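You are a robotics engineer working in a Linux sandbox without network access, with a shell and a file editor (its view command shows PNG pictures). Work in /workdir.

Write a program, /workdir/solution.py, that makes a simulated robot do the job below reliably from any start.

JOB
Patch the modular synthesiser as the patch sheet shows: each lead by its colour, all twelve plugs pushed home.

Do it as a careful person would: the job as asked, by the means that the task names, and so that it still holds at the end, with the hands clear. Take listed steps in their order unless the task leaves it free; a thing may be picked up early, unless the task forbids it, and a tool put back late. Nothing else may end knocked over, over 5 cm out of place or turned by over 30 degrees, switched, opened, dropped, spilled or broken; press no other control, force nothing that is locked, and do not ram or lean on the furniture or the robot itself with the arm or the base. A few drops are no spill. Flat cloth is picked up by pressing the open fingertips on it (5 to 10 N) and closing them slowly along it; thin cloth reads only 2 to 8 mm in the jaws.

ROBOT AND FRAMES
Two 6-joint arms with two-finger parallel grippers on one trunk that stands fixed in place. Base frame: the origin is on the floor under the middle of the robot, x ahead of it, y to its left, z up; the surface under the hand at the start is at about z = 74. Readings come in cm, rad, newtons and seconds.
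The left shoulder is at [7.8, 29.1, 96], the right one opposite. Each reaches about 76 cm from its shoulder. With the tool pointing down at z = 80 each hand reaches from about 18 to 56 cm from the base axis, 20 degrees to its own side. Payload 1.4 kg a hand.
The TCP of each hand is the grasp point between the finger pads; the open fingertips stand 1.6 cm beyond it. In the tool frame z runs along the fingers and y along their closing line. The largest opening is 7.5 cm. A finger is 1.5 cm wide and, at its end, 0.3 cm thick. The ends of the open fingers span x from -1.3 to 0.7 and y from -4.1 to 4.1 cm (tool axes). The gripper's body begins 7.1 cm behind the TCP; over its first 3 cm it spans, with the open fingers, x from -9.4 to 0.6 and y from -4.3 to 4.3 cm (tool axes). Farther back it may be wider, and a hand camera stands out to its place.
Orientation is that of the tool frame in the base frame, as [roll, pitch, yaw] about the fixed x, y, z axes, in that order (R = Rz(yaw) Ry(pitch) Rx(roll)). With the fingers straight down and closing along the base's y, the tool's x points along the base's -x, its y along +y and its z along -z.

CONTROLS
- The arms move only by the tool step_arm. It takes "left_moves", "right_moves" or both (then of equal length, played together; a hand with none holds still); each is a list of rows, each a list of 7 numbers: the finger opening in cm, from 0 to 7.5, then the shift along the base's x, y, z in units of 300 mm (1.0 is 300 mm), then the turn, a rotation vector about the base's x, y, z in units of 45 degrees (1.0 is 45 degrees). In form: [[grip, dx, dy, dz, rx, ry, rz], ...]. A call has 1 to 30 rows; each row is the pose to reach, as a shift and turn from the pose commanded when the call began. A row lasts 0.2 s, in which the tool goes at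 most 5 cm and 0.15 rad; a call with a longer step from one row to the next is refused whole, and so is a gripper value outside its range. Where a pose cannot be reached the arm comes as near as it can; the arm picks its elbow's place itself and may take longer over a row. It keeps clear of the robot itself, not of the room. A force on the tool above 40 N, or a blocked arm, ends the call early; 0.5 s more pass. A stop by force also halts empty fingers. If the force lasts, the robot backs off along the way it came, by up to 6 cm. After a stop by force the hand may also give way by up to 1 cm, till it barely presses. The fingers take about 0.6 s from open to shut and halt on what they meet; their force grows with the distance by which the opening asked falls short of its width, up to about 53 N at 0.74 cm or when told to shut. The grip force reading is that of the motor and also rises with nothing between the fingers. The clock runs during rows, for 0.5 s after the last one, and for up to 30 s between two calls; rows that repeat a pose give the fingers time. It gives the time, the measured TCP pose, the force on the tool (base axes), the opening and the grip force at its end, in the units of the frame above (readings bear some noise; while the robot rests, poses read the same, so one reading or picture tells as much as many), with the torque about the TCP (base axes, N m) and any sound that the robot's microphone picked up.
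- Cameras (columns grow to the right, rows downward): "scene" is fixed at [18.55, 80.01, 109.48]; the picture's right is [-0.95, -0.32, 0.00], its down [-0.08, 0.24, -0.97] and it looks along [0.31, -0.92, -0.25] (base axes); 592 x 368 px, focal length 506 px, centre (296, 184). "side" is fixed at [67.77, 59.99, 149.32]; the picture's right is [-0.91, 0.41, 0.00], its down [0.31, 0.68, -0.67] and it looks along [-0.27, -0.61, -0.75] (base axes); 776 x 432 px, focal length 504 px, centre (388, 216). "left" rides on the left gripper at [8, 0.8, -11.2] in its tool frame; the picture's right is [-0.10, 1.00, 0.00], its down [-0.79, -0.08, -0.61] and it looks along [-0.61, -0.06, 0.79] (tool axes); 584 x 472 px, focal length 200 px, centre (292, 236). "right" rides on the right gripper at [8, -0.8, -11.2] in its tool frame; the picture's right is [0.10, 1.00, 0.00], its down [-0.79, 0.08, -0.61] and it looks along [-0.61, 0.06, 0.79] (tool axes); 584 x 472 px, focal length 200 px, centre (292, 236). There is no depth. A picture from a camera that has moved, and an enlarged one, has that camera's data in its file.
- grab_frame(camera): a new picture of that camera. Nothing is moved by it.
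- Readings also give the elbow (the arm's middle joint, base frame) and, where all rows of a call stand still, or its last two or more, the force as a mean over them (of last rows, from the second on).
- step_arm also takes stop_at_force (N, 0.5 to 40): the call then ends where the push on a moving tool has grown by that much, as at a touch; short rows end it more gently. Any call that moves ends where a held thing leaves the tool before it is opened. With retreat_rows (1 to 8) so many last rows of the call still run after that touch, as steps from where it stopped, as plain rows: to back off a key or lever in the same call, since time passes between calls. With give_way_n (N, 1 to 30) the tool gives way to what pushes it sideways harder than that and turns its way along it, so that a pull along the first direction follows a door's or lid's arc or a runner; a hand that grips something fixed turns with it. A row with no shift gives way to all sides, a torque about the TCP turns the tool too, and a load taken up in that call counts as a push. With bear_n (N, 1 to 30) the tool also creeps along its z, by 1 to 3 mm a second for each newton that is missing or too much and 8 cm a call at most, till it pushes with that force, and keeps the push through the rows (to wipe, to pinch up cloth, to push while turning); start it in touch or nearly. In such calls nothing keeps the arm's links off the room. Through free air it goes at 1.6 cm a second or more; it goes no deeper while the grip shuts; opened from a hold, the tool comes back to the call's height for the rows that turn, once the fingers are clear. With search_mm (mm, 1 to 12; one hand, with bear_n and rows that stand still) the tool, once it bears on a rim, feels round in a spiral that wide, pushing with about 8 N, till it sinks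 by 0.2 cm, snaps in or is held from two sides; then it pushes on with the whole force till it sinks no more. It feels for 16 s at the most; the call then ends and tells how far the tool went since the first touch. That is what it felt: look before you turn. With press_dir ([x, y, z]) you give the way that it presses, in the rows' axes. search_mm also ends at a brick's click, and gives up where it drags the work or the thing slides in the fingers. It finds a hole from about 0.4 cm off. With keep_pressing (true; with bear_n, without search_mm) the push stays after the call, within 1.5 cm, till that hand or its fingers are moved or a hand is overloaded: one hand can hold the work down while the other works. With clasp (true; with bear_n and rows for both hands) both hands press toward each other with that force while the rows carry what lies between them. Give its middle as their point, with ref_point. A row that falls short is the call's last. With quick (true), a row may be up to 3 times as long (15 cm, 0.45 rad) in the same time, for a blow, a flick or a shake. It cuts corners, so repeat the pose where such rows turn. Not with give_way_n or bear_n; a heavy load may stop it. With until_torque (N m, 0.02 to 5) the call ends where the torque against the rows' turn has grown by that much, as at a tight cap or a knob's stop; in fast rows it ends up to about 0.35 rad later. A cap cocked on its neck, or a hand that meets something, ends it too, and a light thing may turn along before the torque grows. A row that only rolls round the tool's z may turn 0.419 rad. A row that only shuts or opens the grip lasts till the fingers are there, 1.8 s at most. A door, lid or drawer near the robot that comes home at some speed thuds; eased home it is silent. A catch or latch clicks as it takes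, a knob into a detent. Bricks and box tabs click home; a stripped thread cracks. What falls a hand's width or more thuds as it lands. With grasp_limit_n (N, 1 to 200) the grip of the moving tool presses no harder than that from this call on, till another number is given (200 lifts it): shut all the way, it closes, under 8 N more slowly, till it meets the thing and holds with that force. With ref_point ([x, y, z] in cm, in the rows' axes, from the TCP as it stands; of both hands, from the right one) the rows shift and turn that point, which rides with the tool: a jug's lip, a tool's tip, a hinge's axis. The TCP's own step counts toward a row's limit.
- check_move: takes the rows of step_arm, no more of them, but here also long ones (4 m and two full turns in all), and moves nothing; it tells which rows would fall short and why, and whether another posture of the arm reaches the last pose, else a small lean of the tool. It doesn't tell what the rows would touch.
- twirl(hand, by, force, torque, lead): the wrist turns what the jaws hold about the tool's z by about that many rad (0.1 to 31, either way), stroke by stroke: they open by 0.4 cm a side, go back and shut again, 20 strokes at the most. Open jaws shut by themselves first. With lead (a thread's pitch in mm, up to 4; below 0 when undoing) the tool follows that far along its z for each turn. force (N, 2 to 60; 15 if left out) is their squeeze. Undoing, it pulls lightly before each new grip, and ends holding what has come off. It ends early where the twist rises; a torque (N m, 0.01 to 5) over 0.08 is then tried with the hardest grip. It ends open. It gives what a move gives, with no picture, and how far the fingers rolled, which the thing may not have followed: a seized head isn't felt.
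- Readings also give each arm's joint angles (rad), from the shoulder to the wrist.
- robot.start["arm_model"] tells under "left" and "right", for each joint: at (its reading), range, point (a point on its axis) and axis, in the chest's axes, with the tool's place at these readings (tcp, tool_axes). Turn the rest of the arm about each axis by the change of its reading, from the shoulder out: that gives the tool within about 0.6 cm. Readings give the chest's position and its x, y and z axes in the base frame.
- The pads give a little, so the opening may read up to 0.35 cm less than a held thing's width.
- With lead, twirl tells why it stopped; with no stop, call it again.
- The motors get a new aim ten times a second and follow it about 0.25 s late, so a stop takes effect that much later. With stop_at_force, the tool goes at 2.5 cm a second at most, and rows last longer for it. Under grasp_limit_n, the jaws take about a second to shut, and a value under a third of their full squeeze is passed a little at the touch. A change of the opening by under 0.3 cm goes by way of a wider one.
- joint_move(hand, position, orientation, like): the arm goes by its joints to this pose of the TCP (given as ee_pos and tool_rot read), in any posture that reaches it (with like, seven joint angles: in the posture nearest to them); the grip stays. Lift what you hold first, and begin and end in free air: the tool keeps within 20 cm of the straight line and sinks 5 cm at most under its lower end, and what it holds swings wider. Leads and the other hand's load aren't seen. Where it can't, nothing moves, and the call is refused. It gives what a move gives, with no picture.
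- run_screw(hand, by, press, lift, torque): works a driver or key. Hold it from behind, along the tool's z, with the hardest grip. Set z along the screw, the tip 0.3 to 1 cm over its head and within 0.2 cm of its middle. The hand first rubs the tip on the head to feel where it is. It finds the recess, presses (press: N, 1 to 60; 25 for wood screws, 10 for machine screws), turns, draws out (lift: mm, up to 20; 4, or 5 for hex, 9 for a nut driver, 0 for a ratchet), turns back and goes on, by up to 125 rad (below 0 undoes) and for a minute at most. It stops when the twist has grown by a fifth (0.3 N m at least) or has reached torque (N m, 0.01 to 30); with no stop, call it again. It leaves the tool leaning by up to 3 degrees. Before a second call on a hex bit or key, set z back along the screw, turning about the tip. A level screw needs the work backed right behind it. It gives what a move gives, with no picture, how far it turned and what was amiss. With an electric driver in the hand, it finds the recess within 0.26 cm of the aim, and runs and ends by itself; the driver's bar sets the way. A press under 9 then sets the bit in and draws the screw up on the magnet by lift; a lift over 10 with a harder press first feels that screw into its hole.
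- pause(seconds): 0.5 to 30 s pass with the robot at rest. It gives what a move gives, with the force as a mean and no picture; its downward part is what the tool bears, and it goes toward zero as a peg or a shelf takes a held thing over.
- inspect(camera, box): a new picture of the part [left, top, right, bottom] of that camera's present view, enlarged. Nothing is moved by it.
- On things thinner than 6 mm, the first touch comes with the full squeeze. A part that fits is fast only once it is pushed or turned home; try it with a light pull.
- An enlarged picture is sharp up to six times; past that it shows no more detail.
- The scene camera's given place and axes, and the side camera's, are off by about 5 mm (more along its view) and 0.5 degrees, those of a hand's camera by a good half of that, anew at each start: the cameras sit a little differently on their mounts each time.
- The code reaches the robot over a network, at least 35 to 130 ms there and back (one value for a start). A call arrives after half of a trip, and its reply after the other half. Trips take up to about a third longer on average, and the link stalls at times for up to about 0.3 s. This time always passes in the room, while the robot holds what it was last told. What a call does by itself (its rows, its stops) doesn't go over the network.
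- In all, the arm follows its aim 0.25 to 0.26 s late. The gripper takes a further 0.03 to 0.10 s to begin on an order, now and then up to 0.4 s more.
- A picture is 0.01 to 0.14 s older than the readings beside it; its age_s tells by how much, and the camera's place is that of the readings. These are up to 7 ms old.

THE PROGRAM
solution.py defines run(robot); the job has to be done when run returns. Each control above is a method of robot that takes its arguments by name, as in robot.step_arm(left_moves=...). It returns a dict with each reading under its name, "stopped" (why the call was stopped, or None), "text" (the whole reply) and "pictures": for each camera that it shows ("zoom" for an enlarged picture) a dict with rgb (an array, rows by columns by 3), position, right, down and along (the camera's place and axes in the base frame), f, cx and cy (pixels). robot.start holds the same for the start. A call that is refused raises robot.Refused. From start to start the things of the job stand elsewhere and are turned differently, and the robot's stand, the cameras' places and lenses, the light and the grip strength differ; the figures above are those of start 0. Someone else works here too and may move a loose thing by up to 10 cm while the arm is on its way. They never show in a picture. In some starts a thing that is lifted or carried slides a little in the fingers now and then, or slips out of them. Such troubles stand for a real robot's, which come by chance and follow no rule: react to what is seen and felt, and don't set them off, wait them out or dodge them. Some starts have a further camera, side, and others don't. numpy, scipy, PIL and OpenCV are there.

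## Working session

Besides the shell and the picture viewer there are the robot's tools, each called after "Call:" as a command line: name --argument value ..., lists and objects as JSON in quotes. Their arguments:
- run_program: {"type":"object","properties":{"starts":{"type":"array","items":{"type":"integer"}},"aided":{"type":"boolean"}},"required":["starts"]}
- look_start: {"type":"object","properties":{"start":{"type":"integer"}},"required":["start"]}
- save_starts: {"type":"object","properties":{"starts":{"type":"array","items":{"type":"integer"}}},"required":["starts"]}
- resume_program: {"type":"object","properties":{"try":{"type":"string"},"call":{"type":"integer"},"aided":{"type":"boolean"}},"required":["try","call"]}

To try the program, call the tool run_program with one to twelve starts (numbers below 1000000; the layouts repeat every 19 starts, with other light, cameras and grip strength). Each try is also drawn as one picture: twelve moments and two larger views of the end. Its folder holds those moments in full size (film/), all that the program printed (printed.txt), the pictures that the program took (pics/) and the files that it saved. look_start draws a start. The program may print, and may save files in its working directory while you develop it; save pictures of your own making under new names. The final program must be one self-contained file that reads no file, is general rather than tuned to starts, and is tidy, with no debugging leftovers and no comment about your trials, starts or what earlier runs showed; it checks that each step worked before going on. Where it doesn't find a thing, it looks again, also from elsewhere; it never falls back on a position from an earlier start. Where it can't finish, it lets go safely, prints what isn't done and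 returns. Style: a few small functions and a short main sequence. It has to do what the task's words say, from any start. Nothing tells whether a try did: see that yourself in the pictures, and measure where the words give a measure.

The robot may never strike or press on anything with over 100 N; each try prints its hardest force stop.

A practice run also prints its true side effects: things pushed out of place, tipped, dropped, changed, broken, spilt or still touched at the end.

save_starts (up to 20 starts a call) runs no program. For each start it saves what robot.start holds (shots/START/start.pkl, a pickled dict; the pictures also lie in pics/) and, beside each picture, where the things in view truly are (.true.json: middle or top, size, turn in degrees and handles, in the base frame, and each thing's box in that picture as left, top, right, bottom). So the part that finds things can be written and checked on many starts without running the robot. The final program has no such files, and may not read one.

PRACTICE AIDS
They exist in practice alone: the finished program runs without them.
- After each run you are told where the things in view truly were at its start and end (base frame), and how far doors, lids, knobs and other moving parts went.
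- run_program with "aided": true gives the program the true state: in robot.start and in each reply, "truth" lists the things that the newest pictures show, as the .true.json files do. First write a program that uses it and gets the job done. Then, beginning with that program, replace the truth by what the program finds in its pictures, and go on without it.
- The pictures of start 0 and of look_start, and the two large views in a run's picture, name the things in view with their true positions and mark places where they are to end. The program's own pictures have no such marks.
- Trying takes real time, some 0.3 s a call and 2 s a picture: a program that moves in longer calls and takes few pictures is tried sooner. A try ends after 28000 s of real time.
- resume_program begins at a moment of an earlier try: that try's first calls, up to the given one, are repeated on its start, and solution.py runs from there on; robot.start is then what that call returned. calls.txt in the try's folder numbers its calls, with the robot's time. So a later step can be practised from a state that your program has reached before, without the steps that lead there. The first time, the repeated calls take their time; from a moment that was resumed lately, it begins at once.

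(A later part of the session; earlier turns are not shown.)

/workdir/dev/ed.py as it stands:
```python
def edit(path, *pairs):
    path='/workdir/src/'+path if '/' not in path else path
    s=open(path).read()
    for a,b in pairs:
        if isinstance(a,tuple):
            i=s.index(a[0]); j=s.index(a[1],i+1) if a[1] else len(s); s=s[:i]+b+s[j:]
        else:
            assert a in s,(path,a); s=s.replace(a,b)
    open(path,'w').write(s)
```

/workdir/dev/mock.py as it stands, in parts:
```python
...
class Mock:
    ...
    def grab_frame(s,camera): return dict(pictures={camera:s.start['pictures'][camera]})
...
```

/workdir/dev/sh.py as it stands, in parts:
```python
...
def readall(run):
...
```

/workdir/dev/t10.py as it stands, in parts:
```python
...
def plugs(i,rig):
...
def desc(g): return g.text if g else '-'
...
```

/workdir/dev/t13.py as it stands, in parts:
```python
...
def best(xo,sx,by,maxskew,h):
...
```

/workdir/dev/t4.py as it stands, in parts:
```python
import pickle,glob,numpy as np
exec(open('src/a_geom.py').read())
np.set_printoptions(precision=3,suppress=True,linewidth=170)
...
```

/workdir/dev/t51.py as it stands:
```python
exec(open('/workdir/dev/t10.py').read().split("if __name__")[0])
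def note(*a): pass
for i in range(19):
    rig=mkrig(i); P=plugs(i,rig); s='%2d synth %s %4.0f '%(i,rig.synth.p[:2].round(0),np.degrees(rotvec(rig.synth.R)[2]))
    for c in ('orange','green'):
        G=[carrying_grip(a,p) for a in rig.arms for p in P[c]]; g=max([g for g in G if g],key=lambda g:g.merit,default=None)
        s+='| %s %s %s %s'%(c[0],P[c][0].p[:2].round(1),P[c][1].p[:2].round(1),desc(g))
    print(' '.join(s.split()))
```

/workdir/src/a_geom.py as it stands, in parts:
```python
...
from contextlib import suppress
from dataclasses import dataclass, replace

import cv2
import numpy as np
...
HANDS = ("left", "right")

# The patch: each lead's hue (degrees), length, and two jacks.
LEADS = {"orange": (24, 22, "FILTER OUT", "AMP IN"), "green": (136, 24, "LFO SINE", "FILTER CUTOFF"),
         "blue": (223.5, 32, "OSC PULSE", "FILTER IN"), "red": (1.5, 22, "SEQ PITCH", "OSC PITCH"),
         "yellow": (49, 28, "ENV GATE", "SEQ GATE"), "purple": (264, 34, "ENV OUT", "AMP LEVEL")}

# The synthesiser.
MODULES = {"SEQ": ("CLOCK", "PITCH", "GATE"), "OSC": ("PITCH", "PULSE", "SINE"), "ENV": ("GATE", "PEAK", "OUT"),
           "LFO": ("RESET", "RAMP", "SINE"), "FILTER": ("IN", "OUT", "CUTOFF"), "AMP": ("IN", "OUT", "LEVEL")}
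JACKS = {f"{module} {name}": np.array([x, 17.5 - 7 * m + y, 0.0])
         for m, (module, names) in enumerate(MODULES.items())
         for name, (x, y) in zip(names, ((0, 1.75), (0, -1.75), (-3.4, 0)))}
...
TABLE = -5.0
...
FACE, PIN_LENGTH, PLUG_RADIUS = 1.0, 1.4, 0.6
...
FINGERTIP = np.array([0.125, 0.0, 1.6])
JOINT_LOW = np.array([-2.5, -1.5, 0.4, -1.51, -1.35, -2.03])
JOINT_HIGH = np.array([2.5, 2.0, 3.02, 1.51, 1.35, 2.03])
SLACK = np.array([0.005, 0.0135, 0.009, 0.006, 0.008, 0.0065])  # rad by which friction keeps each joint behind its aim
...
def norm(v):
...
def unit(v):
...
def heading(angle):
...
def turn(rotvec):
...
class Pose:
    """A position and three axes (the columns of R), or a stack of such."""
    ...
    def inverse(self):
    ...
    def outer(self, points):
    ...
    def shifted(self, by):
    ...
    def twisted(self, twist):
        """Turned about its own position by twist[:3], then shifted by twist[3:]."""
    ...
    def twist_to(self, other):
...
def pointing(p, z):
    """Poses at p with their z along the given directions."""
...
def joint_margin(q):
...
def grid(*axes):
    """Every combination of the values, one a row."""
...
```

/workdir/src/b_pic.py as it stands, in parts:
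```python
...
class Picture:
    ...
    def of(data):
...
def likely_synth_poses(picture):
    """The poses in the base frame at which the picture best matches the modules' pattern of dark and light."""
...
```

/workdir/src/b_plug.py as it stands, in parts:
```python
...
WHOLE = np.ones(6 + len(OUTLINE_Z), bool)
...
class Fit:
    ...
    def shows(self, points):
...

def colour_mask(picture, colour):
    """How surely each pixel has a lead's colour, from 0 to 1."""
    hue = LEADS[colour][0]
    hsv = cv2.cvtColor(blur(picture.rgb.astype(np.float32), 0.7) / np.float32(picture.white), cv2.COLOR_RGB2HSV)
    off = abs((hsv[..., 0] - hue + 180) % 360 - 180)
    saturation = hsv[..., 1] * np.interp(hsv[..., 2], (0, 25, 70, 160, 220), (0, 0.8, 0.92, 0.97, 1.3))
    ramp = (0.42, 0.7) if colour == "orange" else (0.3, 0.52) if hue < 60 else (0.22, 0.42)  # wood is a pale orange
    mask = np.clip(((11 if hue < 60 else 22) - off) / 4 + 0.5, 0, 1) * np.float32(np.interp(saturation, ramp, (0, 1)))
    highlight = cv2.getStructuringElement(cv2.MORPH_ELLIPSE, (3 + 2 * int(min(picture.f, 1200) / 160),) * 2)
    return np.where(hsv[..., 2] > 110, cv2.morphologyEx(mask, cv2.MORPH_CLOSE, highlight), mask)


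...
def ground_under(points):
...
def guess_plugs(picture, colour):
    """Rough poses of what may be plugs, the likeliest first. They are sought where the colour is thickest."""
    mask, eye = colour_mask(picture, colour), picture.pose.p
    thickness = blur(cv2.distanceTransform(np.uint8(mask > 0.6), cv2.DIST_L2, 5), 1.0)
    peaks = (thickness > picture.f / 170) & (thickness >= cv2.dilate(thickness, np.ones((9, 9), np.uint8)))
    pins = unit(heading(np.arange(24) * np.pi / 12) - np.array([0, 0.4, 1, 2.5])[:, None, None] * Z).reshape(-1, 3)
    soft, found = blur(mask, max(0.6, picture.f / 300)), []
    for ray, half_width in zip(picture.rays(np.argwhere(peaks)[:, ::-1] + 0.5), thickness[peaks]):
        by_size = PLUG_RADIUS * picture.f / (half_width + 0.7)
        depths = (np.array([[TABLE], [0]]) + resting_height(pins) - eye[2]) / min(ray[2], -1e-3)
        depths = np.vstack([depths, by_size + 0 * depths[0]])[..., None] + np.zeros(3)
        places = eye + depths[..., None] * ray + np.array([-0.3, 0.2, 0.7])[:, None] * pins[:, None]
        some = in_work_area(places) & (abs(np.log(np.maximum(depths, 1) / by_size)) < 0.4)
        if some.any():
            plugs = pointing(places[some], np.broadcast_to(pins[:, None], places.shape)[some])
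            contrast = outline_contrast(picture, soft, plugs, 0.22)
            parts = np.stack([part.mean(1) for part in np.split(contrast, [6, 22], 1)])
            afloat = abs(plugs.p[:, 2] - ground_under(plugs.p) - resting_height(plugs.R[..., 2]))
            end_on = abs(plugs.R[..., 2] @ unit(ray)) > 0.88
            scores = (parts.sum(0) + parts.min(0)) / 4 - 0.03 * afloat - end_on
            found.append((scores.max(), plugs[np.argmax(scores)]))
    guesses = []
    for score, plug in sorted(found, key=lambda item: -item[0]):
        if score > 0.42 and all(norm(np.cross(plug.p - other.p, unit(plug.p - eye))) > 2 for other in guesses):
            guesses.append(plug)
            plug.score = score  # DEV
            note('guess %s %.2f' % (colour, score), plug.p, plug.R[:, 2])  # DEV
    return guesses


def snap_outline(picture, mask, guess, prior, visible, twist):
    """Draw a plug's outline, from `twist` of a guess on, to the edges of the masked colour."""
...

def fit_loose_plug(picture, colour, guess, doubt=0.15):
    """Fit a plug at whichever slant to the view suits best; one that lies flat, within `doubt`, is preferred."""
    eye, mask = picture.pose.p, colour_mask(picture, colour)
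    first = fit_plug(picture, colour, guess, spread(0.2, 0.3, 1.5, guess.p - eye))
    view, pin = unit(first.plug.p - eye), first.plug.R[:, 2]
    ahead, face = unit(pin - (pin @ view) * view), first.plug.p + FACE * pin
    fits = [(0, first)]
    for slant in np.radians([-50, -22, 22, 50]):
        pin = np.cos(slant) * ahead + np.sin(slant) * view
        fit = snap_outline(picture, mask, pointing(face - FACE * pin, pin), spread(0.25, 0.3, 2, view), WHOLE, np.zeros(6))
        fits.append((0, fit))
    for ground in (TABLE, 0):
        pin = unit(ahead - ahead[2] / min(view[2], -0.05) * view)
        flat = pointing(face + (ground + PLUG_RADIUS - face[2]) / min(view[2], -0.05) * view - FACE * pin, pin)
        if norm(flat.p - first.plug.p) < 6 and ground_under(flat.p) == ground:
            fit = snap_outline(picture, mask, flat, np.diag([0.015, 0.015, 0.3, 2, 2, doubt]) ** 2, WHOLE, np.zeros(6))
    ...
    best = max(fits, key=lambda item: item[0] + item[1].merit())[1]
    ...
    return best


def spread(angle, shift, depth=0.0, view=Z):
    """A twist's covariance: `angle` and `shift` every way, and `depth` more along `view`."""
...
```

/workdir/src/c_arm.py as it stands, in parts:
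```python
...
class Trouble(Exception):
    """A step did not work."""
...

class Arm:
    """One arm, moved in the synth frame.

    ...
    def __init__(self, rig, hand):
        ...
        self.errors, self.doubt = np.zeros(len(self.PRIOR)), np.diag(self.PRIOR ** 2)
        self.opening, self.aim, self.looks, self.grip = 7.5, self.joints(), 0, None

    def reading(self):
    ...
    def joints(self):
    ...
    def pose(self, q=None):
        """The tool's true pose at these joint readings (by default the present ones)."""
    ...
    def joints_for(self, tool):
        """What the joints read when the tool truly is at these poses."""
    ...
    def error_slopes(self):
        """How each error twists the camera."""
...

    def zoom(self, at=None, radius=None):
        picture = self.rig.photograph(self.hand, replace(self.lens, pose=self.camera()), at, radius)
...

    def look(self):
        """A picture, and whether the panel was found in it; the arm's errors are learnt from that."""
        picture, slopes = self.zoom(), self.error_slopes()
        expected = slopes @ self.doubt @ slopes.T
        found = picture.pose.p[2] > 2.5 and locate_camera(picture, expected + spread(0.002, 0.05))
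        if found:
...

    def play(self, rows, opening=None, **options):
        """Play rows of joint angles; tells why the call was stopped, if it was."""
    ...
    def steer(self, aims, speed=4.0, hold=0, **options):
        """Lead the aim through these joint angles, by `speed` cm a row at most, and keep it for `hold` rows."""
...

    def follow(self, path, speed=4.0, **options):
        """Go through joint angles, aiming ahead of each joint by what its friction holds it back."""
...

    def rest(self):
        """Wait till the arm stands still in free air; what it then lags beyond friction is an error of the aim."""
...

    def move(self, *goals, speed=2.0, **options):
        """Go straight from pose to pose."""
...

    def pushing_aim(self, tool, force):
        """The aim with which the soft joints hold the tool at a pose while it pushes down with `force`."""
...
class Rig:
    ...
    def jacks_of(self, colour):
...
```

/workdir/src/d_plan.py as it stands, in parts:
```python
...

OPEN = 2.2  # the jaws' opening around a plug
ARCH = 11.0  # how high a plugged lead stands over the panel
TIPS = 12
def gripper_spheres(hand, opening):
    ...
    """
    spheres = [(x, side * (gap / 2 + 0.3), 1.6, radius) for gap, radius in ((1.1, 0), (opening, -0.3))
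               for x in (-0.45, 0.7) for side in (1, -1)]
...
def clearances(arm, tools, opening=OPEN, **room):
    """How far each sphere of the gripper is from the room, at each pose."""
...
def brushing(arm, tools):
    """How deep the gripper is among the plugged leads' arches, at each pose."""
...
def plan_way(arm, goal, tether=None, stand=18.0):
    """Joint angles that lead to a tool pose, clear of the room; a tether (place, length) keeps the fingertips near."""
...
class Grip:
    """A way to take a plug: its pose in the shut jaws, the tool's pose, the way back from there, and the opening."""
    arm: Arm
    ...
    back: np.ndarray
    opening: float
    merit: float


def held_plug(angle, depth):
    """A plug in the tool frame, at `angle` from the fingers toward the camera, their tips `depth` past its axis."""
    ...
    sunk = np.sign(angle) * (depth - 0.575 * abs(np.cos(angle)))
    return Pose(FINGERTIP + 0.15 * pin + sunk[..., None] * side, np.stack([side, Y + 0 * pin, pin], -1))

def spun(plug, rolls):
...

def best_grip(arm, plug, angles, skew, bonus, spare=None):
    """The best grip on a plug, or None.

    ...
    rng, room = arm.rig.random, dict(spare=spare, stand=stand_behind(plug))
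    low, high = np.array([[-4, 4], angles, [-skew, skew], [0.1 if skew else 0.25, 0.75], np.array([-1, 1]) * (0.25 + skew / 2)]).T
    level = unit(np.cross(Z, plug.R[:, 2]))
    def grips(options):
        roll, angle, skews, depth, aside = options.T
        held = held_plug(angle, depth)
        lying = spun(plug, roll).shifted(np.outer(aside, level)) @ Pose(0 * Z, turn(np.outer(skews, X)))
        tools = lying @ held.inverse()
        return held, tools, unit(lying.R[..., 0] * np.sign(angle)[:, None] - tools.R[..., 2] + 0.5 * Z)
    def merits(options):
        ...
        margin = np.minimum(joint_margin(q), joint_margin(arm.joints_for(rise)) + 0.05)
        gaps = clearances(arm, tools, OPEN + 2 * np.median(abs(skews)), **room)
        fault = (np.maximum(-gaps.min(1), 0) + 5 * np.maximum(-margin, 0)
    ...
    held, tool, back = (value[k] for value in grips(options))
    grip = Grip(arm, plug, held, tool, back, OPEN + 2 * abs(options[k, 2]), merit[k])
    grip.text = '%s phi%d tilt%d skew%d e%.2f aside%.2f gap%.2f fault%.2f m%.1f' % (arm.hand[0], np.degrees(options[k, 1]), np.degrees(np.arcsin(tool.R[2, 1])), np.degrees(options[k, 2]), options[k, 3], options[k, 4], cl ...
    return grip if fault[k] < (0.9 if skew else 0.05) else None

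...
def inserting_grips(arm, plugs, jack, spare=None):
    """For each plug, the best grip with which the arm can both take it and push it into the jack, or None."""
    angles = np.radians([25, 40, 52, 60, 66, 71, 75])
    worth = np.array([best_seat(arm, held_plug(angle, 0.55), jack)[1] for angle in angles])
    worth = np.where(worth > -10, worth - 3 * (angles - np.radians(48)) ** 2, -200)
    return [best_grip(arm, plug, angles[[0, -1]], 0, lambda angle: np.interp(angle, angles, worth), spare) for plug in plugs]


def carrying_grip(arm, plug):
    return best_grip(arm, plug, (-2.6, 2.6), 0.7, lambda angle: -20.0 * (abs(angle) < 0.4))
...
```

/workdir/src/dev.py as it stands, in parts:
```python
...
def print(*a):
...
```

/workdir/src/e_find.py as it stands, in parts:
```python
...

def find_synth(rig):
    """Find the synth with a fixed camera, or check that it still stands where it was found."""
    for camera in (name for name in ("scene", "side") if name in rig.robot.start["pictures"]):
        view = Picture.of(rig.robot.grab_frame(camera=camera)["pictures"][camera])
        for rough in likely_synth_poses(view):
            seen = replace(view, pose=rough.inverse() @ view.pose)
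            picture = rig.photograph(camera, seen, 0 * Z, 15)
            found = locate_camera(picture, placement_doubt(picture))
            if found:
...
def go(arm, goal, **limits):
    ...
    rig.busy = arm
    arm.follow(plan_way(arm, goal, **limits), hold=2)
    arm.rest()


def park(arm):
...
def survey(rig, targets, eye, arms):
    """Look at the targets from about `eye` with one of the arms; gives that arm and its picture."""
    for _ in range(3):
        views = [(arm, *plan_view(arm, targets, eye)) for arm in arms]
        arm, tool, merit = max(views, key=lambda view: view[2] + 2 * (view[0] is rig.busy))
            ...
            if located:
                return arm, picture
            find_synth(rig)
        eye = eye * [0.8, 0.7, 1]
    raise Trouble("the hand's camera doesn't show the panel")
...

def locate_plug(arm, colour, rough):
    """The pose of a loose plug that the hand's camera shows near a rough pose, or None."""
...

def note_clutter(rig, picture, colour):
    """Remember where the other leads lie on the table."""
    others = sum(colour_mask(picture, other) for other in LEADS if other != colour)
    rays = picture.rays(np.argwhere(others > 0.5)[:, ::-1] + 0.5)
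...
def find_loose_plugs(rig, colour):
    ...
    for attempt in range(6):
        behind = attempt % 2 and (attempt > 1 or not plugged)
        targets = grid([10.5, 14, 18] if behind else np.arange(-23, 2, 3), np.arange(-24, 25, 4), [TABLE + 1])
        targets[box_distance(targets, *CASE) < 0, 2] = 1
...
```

```bash
cd /workdir; python3 - <<'EOF'
exec(open('/workdir/dev/ed.py').read())
edit('a_geom.py',
 (("LEADS = {", "\n# The synthesiser."), '''LEADS = {"red": (1.5, 22, "SEQ PITCH", "OSC PITCH"), "yellow": (49, 28, "ENV GATE", "SEQ GATE"),
         "blue": (223.5, 32, "OSC PULSE", "FILTER IN"), "orange": (24, 22, "FILTER OUT", "AMP IN"),
         "green": (136, 24, "LFO SINE", "FILTER CUTOFF"), "purple": (264, 34, "ENV OUT", "AMP LEVEL")}
'''),
 ("# The patch: each lead's hue (degrees), length, and two jacks.", "# The patch: each lead's hue (degrees), length, and two jacks, in an order in which no plug bars the way to a later one."),
)
edit('c_arm.py',
 (("    def follow(self", "    def move(self"), '''    def follow(self, path, speed=4.0, hold=1):
        """Go through joint angles, aiming ahead of each joint by what its friction holds it back.

        What the arm then still lags is put down to its load, and allowed for from there on.
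        """
        aims = leading(np.vstack([self.joints(), path]), self.aim)
        if self.steer(aims, speed, hold):
            raise Trouble(f"the {self.hand} arm was stopped on its way")
        if (abs(path[-1] - self.joints()) > SLACK + 0.006).any():
            note('  rest', 1e3 * (path[-1] - self.joints()))  # DEV
            self.play([self.aim])
        self.aim = self.aim - 0.7 * (path[-1] - self.joints())

'''),
 (("    def move(self", "    def pushing_aim"), '''    def move(self, goal, speed=2.0, hold=1):
        """Go straight to a pose."""
        start = self.pose()
        twist = start.twist_to(goal)
        shares = np.linspace(0, 1, 2 + int(norm(twist[3:]) / 2.5 + norm(twist[:3]) / 0.2))[1:]
        self.follow(np.clip(self.joints_for(start.twisted(np.outer(shares, twist))), JOINT_LOW, JOINT_HIGH), speed, hold)

    def settle(self, goal, tolerance, tries):
        """Go to a nearby pose, again and again until the fingertips rest within `tolerance` of their place."""
        for k in range(tries):
            self.move(goal, speed=1.5)
            miss = (self.pose().outer(FINGERTIP[None]) - goal.outer(FINGERTIP[None]))[0]
            note('settle', k, -miss, np.degrees(self.pose().twist_to(goal)[:3]))  # DEV
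            if norm(miss * [1, 1, 0.6]) < tolerance:
                break

'''),
 ("class Arm:", '''def leading(path, aim):
    """Aims for a path of joint angles that begins where the arm rests under `aim`: ahead of it by the friction."""
    ahead = [np.clip(aim - path[0], -SLACK, SLACK)]
    for move in np.diff(path, axis=0):
        ahead.append(np.where(abs(move) > 0.0015, SLACK * np.sign(move), ahead[-1]))
    return (path + ahead)[1:]


class Arm:'''),
)
edit('e_find.py', ("    arm.follow(plan_way(arm, goal, **limits), hold=2)\n    arm.rest()\n", "    arm.follow(plan_way(arm, goal, **limits), hold=2)\n"))
EOF
grep -n "settle\|\.move(\|\.follow(" src/[d-f]*.py
```

```text
src/e_find.py:35:    arm.follow(plan_way(arm, goal, **limits), hold=2)
src/e_find.py:40:    arm.follow(plan_way(arm, arm.pose(q)) if arm is arm.rig.busy else [q])
src/f_work.py:36:    arm.settle(tool.shifted(1.5 * grip.back), 0.25, 1)
src/f_work.py:37:    arm.settle(tool, 0.15, 2)
src/f_work.py:50:    arm.move(within_reach(arm, arm.pose(), away))
src/f_work.py:65:            grip.arm.move(within_reach(grip.arm, grip.arm.pose(), 4 * grip.back))
src/f_work.py:78:    arm.follow([tipped_to_reach(arm, tool) for tool in way], speed=3)
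src/f_work.py:97:    arm.settle(tool.shifted(0.1 * Z), 0.2, 2)
src/f_work.py:118:    arm.settle(aligned(fit.plug, home).shifted(2.3 * Z) @ held.inverse(), 0.3, 1)
src/f_work.py:137:    arm.settle(tool.shifted((PIN_LENGTH + 0.3) * Z), 0.07)
src/f_work.py:138:    arm.move(tool.shifted((PIN_LENGTH - 0.1) * Z), speed=0.35)
src/f_work.py:180:        arm.move(tool.shifted(4 * Z))
```

```bash
cd /workdir; python3 - <<'EOF'
exec(open('/workdir/dev/ed.py').read())
edit('c_arm.py',
 (("def leading(", "class Arm:"), ""),
 (("    def follow(self", "    def move(self"), '''    def leading(self, path):
        """Aims for a path of joint angles: each ahead of its joint by what the friction holds that back."""
        path = np.vstack([self.joints(), path])
        ahead = [np.clip(self.aim - path[0], -self.slack, self.slack)]
        for move in np.diff(path, axis=0):
            ahead.append(np.where(abs(move) > 0.0015, self.slack * np.sign(move), ahead[-1]))
        return (path + ahead)[1:]

    def follow(self, path, speed=4.0, hold=1):
        """Go through joint angles. From how far the arm then falls short, its load and friction are learnt."""
        aims = self.leading(path)
        if self.steer(aims, speed, hold):
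            raise Trouble(f"the {self.hand} arm was stopped on its way")
        if (abs(path[-1] - self.joints()) > SLACK + 0.006).any():
            note('  rest', 1e3 * (path[-1] - self.joints()))  # DEV
            self.play([self.aim])
        short = path[-1] - self.joints()
        self.aim = self.aim - 0.65 * short
        self.slack += 0.15 * np.clip(short, -0.004, 0.004) * np.sign(aims[-1] - path[-1])
        self.slack = np.clip(self.slack, 0.4 * SLACK, 1.6 * SLACK)
        note('   short', 1e3 * short, 'slack', 1e3 * self.slack)  # DEV

'''),
 ("        self.opening, self.aim, self.looks, self.grip = 7.5, self.joints(), 0, None\n", "        self.aim, self.slack = self.joints(), SLACK.copy()\n        self.opening, self.looks, self.grip = 7.5, 0, None\n"),
)
EOF
cat > dev/t52.py <<'EOF'
exec(open('/workdir/dev/lib.py').read())
from sh import readall
for run in sys.argv[1:]:
    M=[e for e in readall(run) if e.get('kind')=='move']
    for h in HANDS:
        m=[e for e in M if e['hand']==h]; R=[[] for _ in range(6)]
        for a,b in zip(m,m[1:]):
            if b['text'] or a['text']: continue
            da=b['aim']-a['aim']; la,lb=a['aim']-a['q'],b['aim']-b['q']; dq=b['q']-a['q']
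            if abs(la/SLACK).max()>2.5 or abs(lb/SLACK).max()>2.5 or abs(dq).max()>.15: continue
            for j in range(6):
                if abs(dq[j])>.003 and np.sign(la[j])!=np.sign(dq[j]): R[j].append((lb[j]-la[j])*np.sign(dq[j])/2)
        print(run,h,' | '.join('%.1f±%.1f n%d'%(1e3*np.median(r),1e3*np.std(r),len(r)) if r else '-' for r in R))
EOF
python3 dev/t52.py 013_start0 013_start3 013_start5 013_start7
```

```text
0 013_start0 left 4.3±2.0 n6 | 17.8±9.9 n3 | 1.5±4.4 n7 | 1.6±3.8 n7 | 4.9±4.6 n5 | 4.3±3.8 n8
0 013_start0 right - | - | - | - | - | -
0 013_start3 left 3.4±1.6 n11 | 16.8±9.0 n8 | 7.3±4.1 n7 | 5.0±4.8 n11 | 3.1±2.9 n7 | 3.6±2.9 n6
0 013_start3 right 3.6±2.4 n2 | 18.1±0.0 n1 | 9.1±1.4 n2 | 3.8±0.7 n2 | 7.1±1.9 n2 | 3.7±2.9 n3
0 013_start5 left 2.9±2.1 n5 | 11.5±7.1 n5 | 8.2±4.6 n6 | 0.1±2.0 n4 | 4.8±1.4 n2 | 3.3±2.9 n3
0 013_start5 right - | - | - | - | - | -
0 013_start7 left 2.9±2.0 n11 | 10.4±4.4 n7 | 6.5±4.6 n14 | 3.7±4.4 n14 | 6.3±5.2 n12 | 6.2±2.2 n10
0 013_start7 right - | - | - | - | - | -
```

```bash
cd /workdir; cat > dev/t53.py <<'EOF'
exec(open('/workdir/dev/lib.py').read())
from sh import readall
for run in sys.argv[1:]:
    M=[e for e in readall(run) if e.get('kind')=='move']
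    for a,b in zip(M,M[1:]):
        if b['text']: print(run, '%.1f dt %.1f'%(b['clock'],b['clock']-a['clock']), 'rows',b['n'], b['F'], b['text'][:230].replace('\n',' '))
EOF
python3 dev/t53.py 013_start3 013_start0 | cut -c1-250 | head -20; grep -n "blocked" -B3 -A3 runs/013_start3/calls.txt | head -20; head -c 1500 runs/013_start3/calls.txt
```

```text
0 013_start3 82.2 dt 2.5 rows 7 [-5.2, 0.5, 8.1] clock: 82.2 left_ee_pos: [25.32, 50.02, 104.56] left_tool_rot: [-3.14, 0.249, -2.334] left_ft_force: [0.0, -0.9, -0.3] left_mean force: [0.3, 0.19, 0.11] left_moment: [0.0, -0.01, 0.01] left_gripper_wi
0 013_start3 151.5 dt 2.5 rows 7 [-5.5, -1.5, 4.6] clock: 151.5 left_ee_pos: [25.31, 50.02, 104.57] left_tool_rot: [-3.14, 0.249, -2.334] left_ft_force: [-0.1, 0.1, 0.6] left_mean force: [0.05, -0.24, 0.03] left_moment: [-0.02, -0.04, 0.0] left_gripp
0 013_start3 227.9 dt 2.2 rows 6 [4.1, -0.7, -1.8] clock: 227.9 left_ee_pos: [25.29, 50.03, 104.56] left_tool_rot: [-3.14, 0.249, -2.334] left_ft_force: [-0.8, 0.1, -0.2] left_mean force: [-0.18, -0.25, -0.07] left_moment: [0.0, 0.03, 0.0] left_gripp
0 013_start3 386.7 dt 2.5 rows 7 [3.0, -0.3, -1.0] clock: 386.7 left_ee_pos: [49.89, 2.88, 80.25] left_tool_rot: [3.086, 1.082, 3.058] left_ft_force: [3.0, -0.3, -1.0] left_mean force: [0.43, -0.15, 18.92] left_moment: [0.01, -0.07, 0.0] left_gripper
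0 013_start3 431.4 dt 2.7 rows 8 [-1.0, 1.8, 1.6] clock: 431.4 left_ee_pos: [50.71, -14.21, 80.94] left_tool_rot: [3.124, 0.974, 2.232] left_ft_force: [-1.0, 1.8, 1.6] left_mean force: [-3.77, 3.3, 22.21] left_moment: [-0.11, -0.12, 0.0] left_gripper
0 013_start3 448.4 dt 2.9 rows 12 [-3.0, 3.2, 1.8] clock: 448.4 left_ee_pos: [50.68, -13.97, 80.63] left_tool_rot: [-3.124, 0.862, 1.862] left_ft_force: [-3.0, 3.2, 1.8] left_mean force: [-1.38, 1.25, 25.65] left_moment: [-0.12, -0.09, -0.01] left_gr
0 013_start3 492.1 dt 2.4 rows 7 [6.0, -0.5, -2.2] clock: 492.1 left_ee_pos: [49.86, 9.63, 79.55] left_tool_rot: [3.018, 1.236, 2.988] left_ft_force: [6.0, -0.5, -2.2] left_mean force: [-0.18, 0.83, 18.54] left_moment: [0.0, -0.14, 0.01] left_gripper
0 013_start3 541.2 dt 2.4 rows 7 [2.0, -1.6, 0.8] clock: 541.2 left_ee_pos: [50.62, 6.23, 80.28] left_tool_rot: [3.03, 1.209, 2.902] left_ft_force: [2.0, -1.6, 0.8] left_mean force: [-4.35, 1.36, 21.97] left_moment: [-0.05, -0.1, 0.03] left_gripper_w
0 013_start3 557.2 dt 3.1 rows 11 [0.7, -0.8, 0.8] clock: 557.2 left_ee_pos: [50.14, 6.15, 79.64] left_tool_rot: [3.026, 1.188, 3.074] left_ft_force: [0.7, -0.8, 0.8] left_mean force: [-3.53, 1.06, 30.28] left_moment: [0.01, -0.02, -0.02] left_grippe
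0 013_start3 774.0 dt 2.2 rows 6 [4.8, -0.7, -2.5] clock: 774.0 left_ee_pos: [46.43, 11.48, 80.03] left_tool_rot: [3.033, 1.187, 2.97] left_ft_force: [4.8, -0.7, -2.5] left_mean force: [-1.17, 0.17, 19.56] left_moment: [-0.02, -0.1, 0.02] left_grippe
0 013_start3 813.6 dt 2.5 rows 7 [3.6, -0.4, -2.7] clock: 813.6 left_ee_pos: [49.74, -0.74, 80.21] left_tool_rot: [3.096, 1.197, 3.035] left_ft_force: [3.6, -0.4, -2.7] left_mean force: [3.17, -1.38, 15.1] left_moment: [-0.03, -0.14, 0.04] left_gripp
0 013_start0 56.5 dt 1.2 rows 1 [4.3, -1.0, 0.9] clock: 56.5 left_ee_pos: [66.12, 14.88, 76.84] left_tool_rot: [-2.796, -0.011, -1.569] left_ft_force: [4.3, -1.0, 0.9] left_moment: [-0.02, 0.02, -0.02] left_gripper_width: 2.0 left_finger_force: 0.1 l
0 013_start0 154.8 dt 1.9 rows 4 [-0.4, 0.0, 0.1] clock: 154.8 left_ee_pos: [45.63, 3.66, 79.47] left_tool_rot: [2.476, 0.813, 1.468] left_ft_force: [-0.4, 0.0, 0.1] left_moment: [0.0, 0.0, 0.0] left_gripper_width: 2.94 left_finger_force: 0.0 left_jo
0 013_start0 185.6 dt 0.9 rows 1 [-0.1, 0.0, 1.1] clock: 185.6 left_ee_pos: [45.42, 3.48, 78.11] left_tool_rot: [-2.166, -0.267, -2.023] left_ft_force: [-0.1, 0.0, 1.1] left_moment: [0.02, 0.04, -0.01] left_gripper_width: 2.2 left_finger_force: 0.1 l
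0 013_start0 350.4 dt 2.5 rows 7 [-1.3, 2.4, 3.8] clock: 350.4 left_ee_pos: [48.69, 3.5, 82.58] left_tool_rot: [-3.072, 1.077, -3.091] left_ft_force: [-1.3, 2.4, 3.8] left_mean force: [5.35, -1.55, 13.09] left_moment: [0.02, 0.08, -0.01] left_gripper
0 013_start0 596.5 dt 2.5 rows 7 [1.7, 1.5, 0.1] clock: 596.5 left_ee_pos: [48.58, -3.34, 82.87] left_tool_rot: [-2.937, 1.211, -2.997] left_ft_force: [1.7, 1.5, 0.1] left_mean force: [1.87, -1.38, 16.49] left_moment: [0.05, -0.11, 0.01] left_gripper
0 013_start0 642.3 dt 2.5 rows 7 [-2.7, 1.1, 4.4] clock: 642.3 left_ee_pos: [52.35, 16.27, 82.54] left_tool_rot: [-3.117, 1.087, 3.124] left_ft_force: [-2.7, 1.1, 4.4] left_mean force: [3.14, -1.06, 16.19] left_moment: [0.01, 0.01, 0.0] left_gripper_
1 3.2 s step_arm
2 5.4 s step_arm
3 5.5 s grab_frame
4 6.6 s inspect
5 11.9 s step_arm
6 11.9 s grab_frame
7 17.6 s step_arm
8 17.7 s grab_frame
9 18.4 s inspect
10 18.8 s inspect
11 24.2 s step_arm
12 25.0 s step_arm
13 25.7 s step_arm
14 25.8 s grab_frame
15 26.4 s inspect
16 28.1 s step_arm
17 29.1 s step_arm
18 30.1 s step_arm
19 30.8 s step_arm
20 31.6 s step_arm
21 32.6 s step_arm
22 32.6 s inspect
23 33.9 s step_arm
24 37.3 s step_arm
25 40.7 s step_arm
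26 40.8 s inspect
27 42.8 s step_arm
28 43.6 s step_arm
29 44.3 s step_arm
30 45.8 s step_arm
31 46.8 s step_arm
32 48.1 s step_arm
33 48.2 s inspect
34 52.2 s step_arm
35 52.3 s grab_frame
36 53.1 s inspect
37 53.5 s inspect
38 57.8 s step_arm
39 57.9 s grab_frame
40 58.5 s inspect
41 60.0 s step_arm
42 61.2 s step_arm
43 61.9 s step_arm
44 62.9 s step_arm
45 63.0 s inspect
46 64.2 s step_arm
47 67.2 s step_arm
48 69.8 s step_arm
49 70.5 s step_arm
50 71.3 s step_arm
51 71.3 s grab_frame
52 71.7 s inspect
53 73.3 s step_arm
54 73.4 s inspect
55 74.5 s step_arm
56 75.2 s step_arm
57 76.0 s step_arm
58 76.8 s step_arm
59 78.0 s step_arm
60 79.7 s step_arm
61 82.2 s step_arm
62 83.0 s step_arm
63 83.9 s step_arm
64 85.3 s step_arm
65 85.4 s inspect
66 89.2 s step_arm
67 90.0 s step_arm
68 90.8 s step_arm
69 90.8 s grab_frame
70 91.5 s inspect
71 95.5 s step_arm
72 96.2 s step_arm
73 97.0 s step_arm
74 97.1 s grab_frame
75 97.6 s inspect
76 100.8 s step_arm
77 101.6 s step_arm
78 102.3 s step_arm
79 102.4 s grab_frame
80 1
```

```bash
cd /workdir; python3 - <<'EOF'
exec(open('/workdir/dev/ed.py').read())
edit('b_plug.py',
 ('def colour_mask(picture, colour):\n    """How surely each pixel has a lead\'s colour, from 0 to 1."""', 'def colour_mask(picture, colour, strict=False):\n    """How surely each pixel has a lead\'s colour, from 0 to 1. A strict mask leaves out wood, a pale orange."""'),
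 ('    ramp = (0.42, 0.7) if colour == "orange" else (0.3, 0.52) if hue < 60 else (0.22, 0.42)  # wood is a pale orange\n',
  '    ramp = (0.42, 0.7) if strict and colour == "orange" else (0.28, 0.5) if hue < 60 else (0.22, 0.42)\n'),
 ("    mask, eye = colour_mask(picture, colour), picture.pose.p\n    thickness", "    mask, eye = colour_mask(picture, colour, strict=True), picture.pose.p\n    thickness"),
 ('def fit_loose_plug(picture, colour, guess, doubt=0.15):\n    """Fit a plug at whichever slant to the view suits best; one that lies flat, within `doubt`, is preferred."""',
  'def fit_loose_plug(picture, colour, guess, doubt, earlier=None):\n    """Fit a plug at whichever slant to the view suits best.\n\n    One that lies flat, within `doubt` of the ground, is preferred, and so is one that points as it did `earlier`.\n    """'),
 ("    for ground in (TABLE, 0):\n        pin = unit(ahead", """    if earlier and earlier.R[:, 2] @ pin > 0:
        same = pointing(face - FACE * earlier.R[:, 2], earlier.R[:, 2])
        fits.append((1.5, snap_outline(picture, mask, same, spread(0.04, 0.3, 2, view), WHOLE, np.zeros(6))))
    for ground in (TABLE, 0):
        pin = unit(ahead"""),
)
edit('c_arm.py',
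 ("    def zoom(self", '''    def camera_doubt(self):
        """The covariance of the camera's twist."""
        slopes = self.error_slopes()
        return slopes @ self.doubt @ slopes.T

    def zoom(self'''),
 ("        picture, slopes = self.zoom(), self.error_slopes()\n        expected = slopes @ self.doubt @ slopes.T\n", "        picture, slopes, expected = self.zoom(), self.error_slopes(), self.camera_doubt()\n"),
)
edit('d_plan.py',
 ("OPEN = 2.2  # the jaws' opening around a plug\n", "BODY, NECK = (-0.15, 1.1), (-2.8, 0.45)  # where the jaws can take a plug: its z, and their width on it\nPLAY = 1.1  # how much wider the jaws open\nOPEN = BODY[1] + PLAY\n"),
 ("((1.1, 0), (opening, -0.3))", "((min(opening - PLAY, BODY[1]), 0), (opening, -0.3))"),
 ('''    """A way to take a plug: its pose in the shut jaws, the tool's pose, the way back from there, and the opening."""''',
  '''    """A way to take a plug: its pose in the shut jaws, the tool's pose, the way back, the jaws' width open and shut."""'''),
 ("    opening: float\n", "    opening: float\n    width: float\n"),
 ("def held_plug(angle, depth):", "def held_plug(angle, depth, part=BODY):"),
 ("FINGERTIP + 0.15 * pin + sunk", "FINGERTIP - part[0] * pin + sunk"),
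 ("def best_grip(arm, plug, angles, skew, bonus, spare=None):\n    \"\"\"The best grip on a plug, or None.", "def best_grip(arm, plug, angles, skew, bonus, part=BODY, spare=None):\n    \"\"\"The best grip on a part of a plug, or None."),
 ("np.array([-1, 1]) * (0.25 + skew / 2)]).T", "[-0.25, 0.25]]).T"),
 ("""        held = held_plug(angle, depth)
        lying = spun(plug, roll).shifted(np.outer(aside, level)) @ Pose(0 * Z, turn(np.outer(skews, X)))
""", """        held, swivel = held_plug(angle, depth, part), turn(np.outer(skews, X))
        lying = spun(plug, roll).shifted(np.outer(aside, level)) @ Pose(part[0] * (Z - swivel[..., 2]), swivel)
"""),
 ("gaps = clearances(arm, tools, OPEN + 2 * np.median(abs(skews)), **room)", "gaps = clearances(arm, tools, part[1] + PLAY + 2 * np.median(abs(skews)), **room)"),
 ("back, OPEN + 2 * abs(options[k, 2]), merit[k])", "back, part[1] + PLAY + 2 * abs(options[k, 2]), part[1], merit[k])"),
 ("grip.text = '%s phi%d", "grip.text = ('NECK ' if part is NECK else '') + '%s phi%d"),
 ("(0.9 if skew else 0.05)", "(0.45 if skew else 0.05)"),
 ("angles = np.radians([25, 40, 52, 60, 66, 71, 75])", "angles = np.radians([25, 40, 50, 57, 63, 68])"),
 ("lambda angle: np.interp(angle, angles, worth), spare) for plug in plugs]", "lambda angle: np.interp(angle, angles, worth), spare=spare)\n            for plug in plugs]"),
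 (("def carrying_grip(", None), '''def carrying_grips(arm, plug):
    """The best grips on a plug's body and on its neck, each if there is one."""
    grips = (best_grip(arm, plug, (-2.6, 2.6), 0.7, lambda angle: -20.0 * (abs(angle) < 0.4)),
             best_grip(arm, plug, (-1.6, 2.4), 0.5, lambda angle: -20.0 * (abs(angle) < 0.4) - 0.8, NECK))
    return [grip for grip in grips if grip]


def places_for(rig, colour):
    """Poses in which a plug of a lead may be laid down, and the merit of each.

    A loose lead is to lie along the synth's front. One with a plug in is drawn out straight from that jack.
    """
    length, jacks = LEADS[colour][1], LEADS[colour][2:]
    if rig.jacks_of(colour):
        reach, yaw = grid(length - np.array([7.5, 9, 11]), np.radians(np.arange(90, 271, 5))).T
        pins = heading(yaw)
        places = JACKS[rig.jacks_of(colour)[0]] + reach[:, None] * pins
        merit = 0.3 * (reach - length + 7.5) - 3 * np.maximum(-18 - places[:, 0], 0) - 20 * (abs(places[:, 0] + 6.3) < 2)
    else:
        x, y, yaw = grid([-16, -15, -14], np.arange(-23, 24, 2), np.radians([-100, -90, -80, 80, 90, 100])).T
        pins, places = heading(yaw), np.stack([x, y, 0 * x], 1)
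        tails = places - (length + 8) * pins
        middle = np.mean([JACKS[jack] for jack in jacks], 0) - (places + tails) / 2
        merit = -0.1 * abs(middle[:, 1]) - 0.6 * abs(tails[:, 0] + 14.5) - np.maximum(abs(tails[:, 1]) - 23, 0)
    places[:, 2] = ground_under(places) + PLUG_RADIUS
    merit -= np.maximum(abs(places[:, 1]) - 23, 0)
    return Pose(places, np.stack([Z + 0 * pins, np.cross(pins, Z), pins], -1)), merit


def best_place(grip, colour):
    """Where to lay a held plug, clear of other leads, so that it can be taken again for inserting; or None."""
    arm, (plugs, merit) = grip.arm, places_for(grip.arm.rig, colour)
    laid = plugs @ Pose(0 * Z, turn(np.pi * Z * (grip.held.R[0, 2] < 0)))

    def ease(arm, tools):
        margin, gap = joint_margin(arm.joints_for(tools)), clearances(arm, tools)[:, TIPS:].min(1)
        return 4 * np.minimum(margin, 0.2) - 40 * (margin < -0.1) + np.minimum(20 * margin, 0) + 6 * np.minimum(gap - 0.5, 0) - 2 * brushing(arm, tools)

    merit += ease(arm, laid @ grip.held.inverse()) + np.minimum(norm(plugs.p[:, None] - arm.rig.clutter).min(1, initial=9), 2.2)
    merit += np.max([ease(other, plugs @ held_plug(np.radians(58), 0.5).inverse()) - (other is not arm) for other in arm.rig.arms], 0)
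    note('place', plugs.p[np.argmax(merit)], plugs.R[np.argmax(merit), :, 2], '%.1f' % merit.max())  # DEV
    return laid[np.argmax(merit)] if merit.max() > -15 else None
'''),
)
edit('e_find.py',
 (('def find_synth(rig):', "            seen = replace(view"), '''def find_synth(rig):
    """Find the synth with a fixed camera, or check that it still stands where it was found."""
    if rig.busy:
        park(rig.busy)
    for camera in (name for name in ("scene", "side") if name in rig.robot.start["pictures"]):
        view = Picture.of(rig.robot.grab_frame(camera=camera)["pictures"][camera])
        for rough in chain([rig.synth] if rig.synth else [], likely_synth_poses(view)):
'''),
 ("    for _ in range(3):\n        views = [", "    for attempt in range(4):\n        if attempt == 2:\n            find_synth(rig)\n        views = ["),
 ("                return arm, picture\n            find_synth(rig)\n", "                return arm, picture\n"),
 (("def locate_plug(", "def note_clutter"), '''def locate_plug(arm, colour, rough, seen_before=False):
    """The pose of a loose plug that the hand's camera shows near a rough pose, or None."""
    picture, doubt = arm.zoom(rough.p, 4), np.sqrt(0.02 + arm.camera_doubt()[5, 5])
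    for guesses in (guess_plugs(picture, colour)[:2], [rough]):
        fits = [fit_loose_plug(picture, colour, guess, doubt, rough if seen_before else None) for guess in guesses]
        if any(fit.shows(17) for fit in fits):
            return min((fit.plug for fit in fits if fit.shows(17)), key=lambda plug: norm(plug.p - rough.p))
    return None


'''),
 ("others = sum(colour_mask(picture, other) for", "others = sum(colour_mask(picture, other, strict=True) for"),
 ("        behind = attempt % 2 and (attempt > 1 or not plugged)\n", "        behind = attempt == 3 if plugged else (attempt + (colour in rig.behind)) % 2\n"),
)
edit('a_geom.py', ("from dataclasses import dataclass, replace\n", "from dataclasses import dataclass, replace\nfrom itertools import chain\n"))
edit('e_find.py', ("        behind = attempt == 3 if plugged else (attempt + (colour in rig.behind)) % 2\n", "        behind = attempt % 2 and (attempt > 1 or not plugged)\n"))
EOF
python3 - <<'EOF'
import re
s=open('/workdir/dev/t51.py').read()
s=s.replace("G=[carrying_grip(a,p) for a in rig.arms for p in P[c]]","G=[g for a in rig.arms for p in P[c] for g in carrying_grips(a,p)]").replace("desc(g))\n","desc(g))\n        q=best_place(g,c) if g else None\n        s+=' -> %s %s'%(q.p[:2],q.R[:2,2].round(1)) if q else ' NOPLACE'\n").replace("P[c][0].p[:2].round(1),P[c][1].p[:2].round(1)","g.plug.p[:2].round(1) if g else '',''")
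open('/workdir/dev/t51.py','w').write(s)
EOF
python3 dev/t51.py
```

```text
0 0 synth [54. 8.] 1 | o [ 11.5 -18.5] r phi132 tilt-10 skew-10 e0.66 aside0.25 gap-0.28 fault0.24 m-0.6 -> [-14. -23.] [ 0. -1.]| g [16.6 14.2] l phi138 tilt3 skew34 e0.53 aside-0.08 gap0.70 fault0.00 m3.3 -> [-14. 9.] [0. 1.]
0 1 synth [55. -4.] 6 | o [14.3 8.2] l phi135 tilt25 skew-1 e0.25 aside-0.18 gap0.43 fault0.00 m1.8 -> [-14. 17.] [0. 1.]| g [17.6 18.6] l phi139 tilt1 skew38 e0.58 aside-0.04 gap0.85 fault0.00 m3.6 -> [-14. 17.] [0. 1.]
0 2 synth [47. 37.] 41 | o [11.9 17.5] l phi109 tilt0 skew1 e0.59 aside-0.00 gap0.97 fault0.00 m4.7 -> [-14. 7.] [0. 1.]| g [16.5 -7.5] l phi-44 tilt0 skew0 e0.60 aside0.02 gap0.72 fault0.00 m4.7 -> [-14. 21.] [0.2 1. ]
0 3 synth [50. -5.] 0 | o [13. 12.9] l phi132 tilt2 skew17 e0.58 aside-0.21 gap0.41 fault0.01 m3.1 -> [-15. 13.] [0. 1.]| g [ 15.5 -20.8] r phi128 tilt-4 skew-20 e0.52 aside-0.02 gap1.11 fault0.00 m3.7 -> [-14. -23.] [ 0. -1.]
0 4 synth [50. 0.] 3 | o [12.6 13.4] l phi133 tilt0 skew12 e0.60 aside-0.05 gap0.51 fault0.01 m4.1 -> [-14. 9.] [0. 1.]| g [15.7 6.9] l phi136 tilt4 skew15 e0.51 aside0.01 gap1.17 fault0.00 m3.9 -> [-14. 9.] [0. 1.]
0 5 synth [52. -1.] 1 | o [15. 17.1] l phi137 tilt0 skew33 e0.60 aside-0.02 gap0.82 fault0.00 m3.8 -> [-15. 9.] [0. 1.]| g [ 16.3 -24.5] r phi-61 tilt20 skew0 e0.33 aside-0.01 gap1.07 fault0.01 m3.1 -> [-14. -23.] [ 0. -1.]
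0 6 synth [ 53. -10.] -6 | o [ 15.4 -12.8] r phi-93 tilt20 skew-1 e0.32 aside0.01 gap1.67 fault0.00 m3.1 -> [-14. -23.] [ 0. -1.]| g [ 21.5 -19.6] r phi128 tilt-15 skew-38 e0.27 aside0.01 gap0.94 fault0.00 m2.0 -> [-14. -23.] [ 0. -1.]
0 7 synth [44. 41.] 41 | o [12.6 18.7] l phi93 tilt0 skew0 e0.60 aside-0.01 gap1.84 fault0.01 m4.7 -> [-14. 7.] [0. 1.]| g [16.3 6.1] l phi100 tilt0 skew0 e0.60 aside0.04 gap1.20 fault0.01 m4.6 -> [-14. 9.] [0. 1.]
0 8 synth [ 52. -11.] -3 | o [ 18.4 -14.9] r phi-71 tilt25 skew0 e0.26 aside-0.03 gap1.51 fault0.00 m2.7 -> [-14. -23.] [ 0. -1.]| g [19.1 -8.3] r phi135 tilt-12 skew-22 e0.39 aside0.04 gap1.12 fault0.00 m3.0 -> [-14. -23.] [ 0. -1.]
0 9 synth [55. -3.] 3 | o [12.7 14.3] NECK l phi119 tilt23 skew0 e0.40 aside-0.14 gap0.14 fault0.00 m1.3 -> [-15. 15.] [0. 1.]| g [ 13.1 -24.4] r phi123 tilt-15 skew-22 e0.34 aside-0.02 gap1.15 fault0.00 m2.6 -> [-14. -23.] [ 0. -1.]
0 10 synth [54. 5.] -5 | o [ 13.7 -13.2] r phi122 tilt-17 skew-3 e0.31 aside-0.03 gap0.70 fault0.00 m3.0 -> [-14. -23.] [ 0. -1.]| g [20.1 23. ] NECK l phi-77 tilt-40 skew-13 e0.18 aside0.01 gap1.18 fault0.00 m1.0 -> [-14. 13.] [0. 1.]
0 11 synth [ 54. -18.] -6 | o [14.1 -7.9] r phi100 tilt-21 skew0 e0.30 aside0.00 gap0.88 fault0.00 m3.0 -> [-14. -23.] [ 0. -1.]| g [16.8 -6.5] r phi129 tilt-11 skew-28 e0.38 aside0.02 gap1.10 fault0.00 m2.8 -> [-14. -17.] [ 0. -1.]
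0 12 synth [53. -7.] -2 | o [15.1 26.4] l phi138 tilt0 skew35 e0.59 aside0.01 gap1.45 fault0.00 m3.8 -> [-15. 15.] [0. 1.]| g [18.7 -6.9] r phi136 tilt-7 skew-29 e0.45 aside-0.06 gap0.90 fault0.00 m3.1 -> [-16. -23.] [ 0. -1.]
0 13 synth [48. 34.] 49 | o [14.3 8.3] l phi110 tilt0 skew1 e0.59 aside0.00 gap1.89 fault0.00 m4.7 -> [-14. 7.] [0. 1.]| g [17.8 16. ] l phi105 tilt0 skew0 e0.60 aside0.02 gap0.84 fault0.00 m4.7 -> [-14. 9.] [0. 1.]
0 14 synth [54. -3.] -2 | o [12.3 19.8] l phi141 tilt0 skew23 e0.58 aside-0.17 gap0.18 fault0.00 m2.6 -> [-15. 11.] [0. 1.]| g [16.3 20.2] l phi135 tilt10 skew27 e0.41 aside-0.01 gap0.92 fault0.00 m3.0 -> [-15. 11.] [0. 1.]
0 15 synth [55. -7.] 5 | o [14. 12.4] l phi139 tilt-1 skew36 e0.54 aside-0.14 gap0.18 fault0.00 m2.2 -> [-15. 19.] [0. 1.]| g [17.1 13. ] l phi134 tilt11 skew28 e0.38 aside0.01 gap0.98 fault0.00 m2.8 -> [-15. 19.] [0. 1.]
0 16 synth [54. 29.] 45 | o [12.4 14.8] l phi107 tilt0 skew0 e0.59 aside-0.01 gap1.56 fault0.00 m4.7 -> [-15. 7.] [0. 1.]| g [17.1 27.1] l phi102 tilt0 skew0 e0.59 aside0.03 gap1.02 fault0.00 m4.7 -> [-14. 9.] [0. 1.]
0 17 synth [ 53. -13.] -1 | o [ 14.3 -18.5] r phi107 tilt-17 skew-1 e0.36 aside-0.03 gap1.45 fault0.00 m3.3 -> [-14. -23.] [ 0. -1.]| g [ 18. -12.9] r phi124 tilt-17 skew-20 e0.31 aside-0.01 gap1.22 fault0.00 m2.6 -> [-14. -19.] [ 0. -1.]
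0 18 synth [55. 5.] 1 | o [ 15.9 -20. ] r phi119 tilt-21 skew-26 e0.14 aside0.02 gap1.07 fault0.00 m1.5 -> [-14. -23.] [ 0. -1.]| g [12.2 24.3] l phi134 tilt0 skew28 e0.58 aside0.05 gap1.57 fault0.00 m3.8 -> [-14. 9.] [0. 1.]
```

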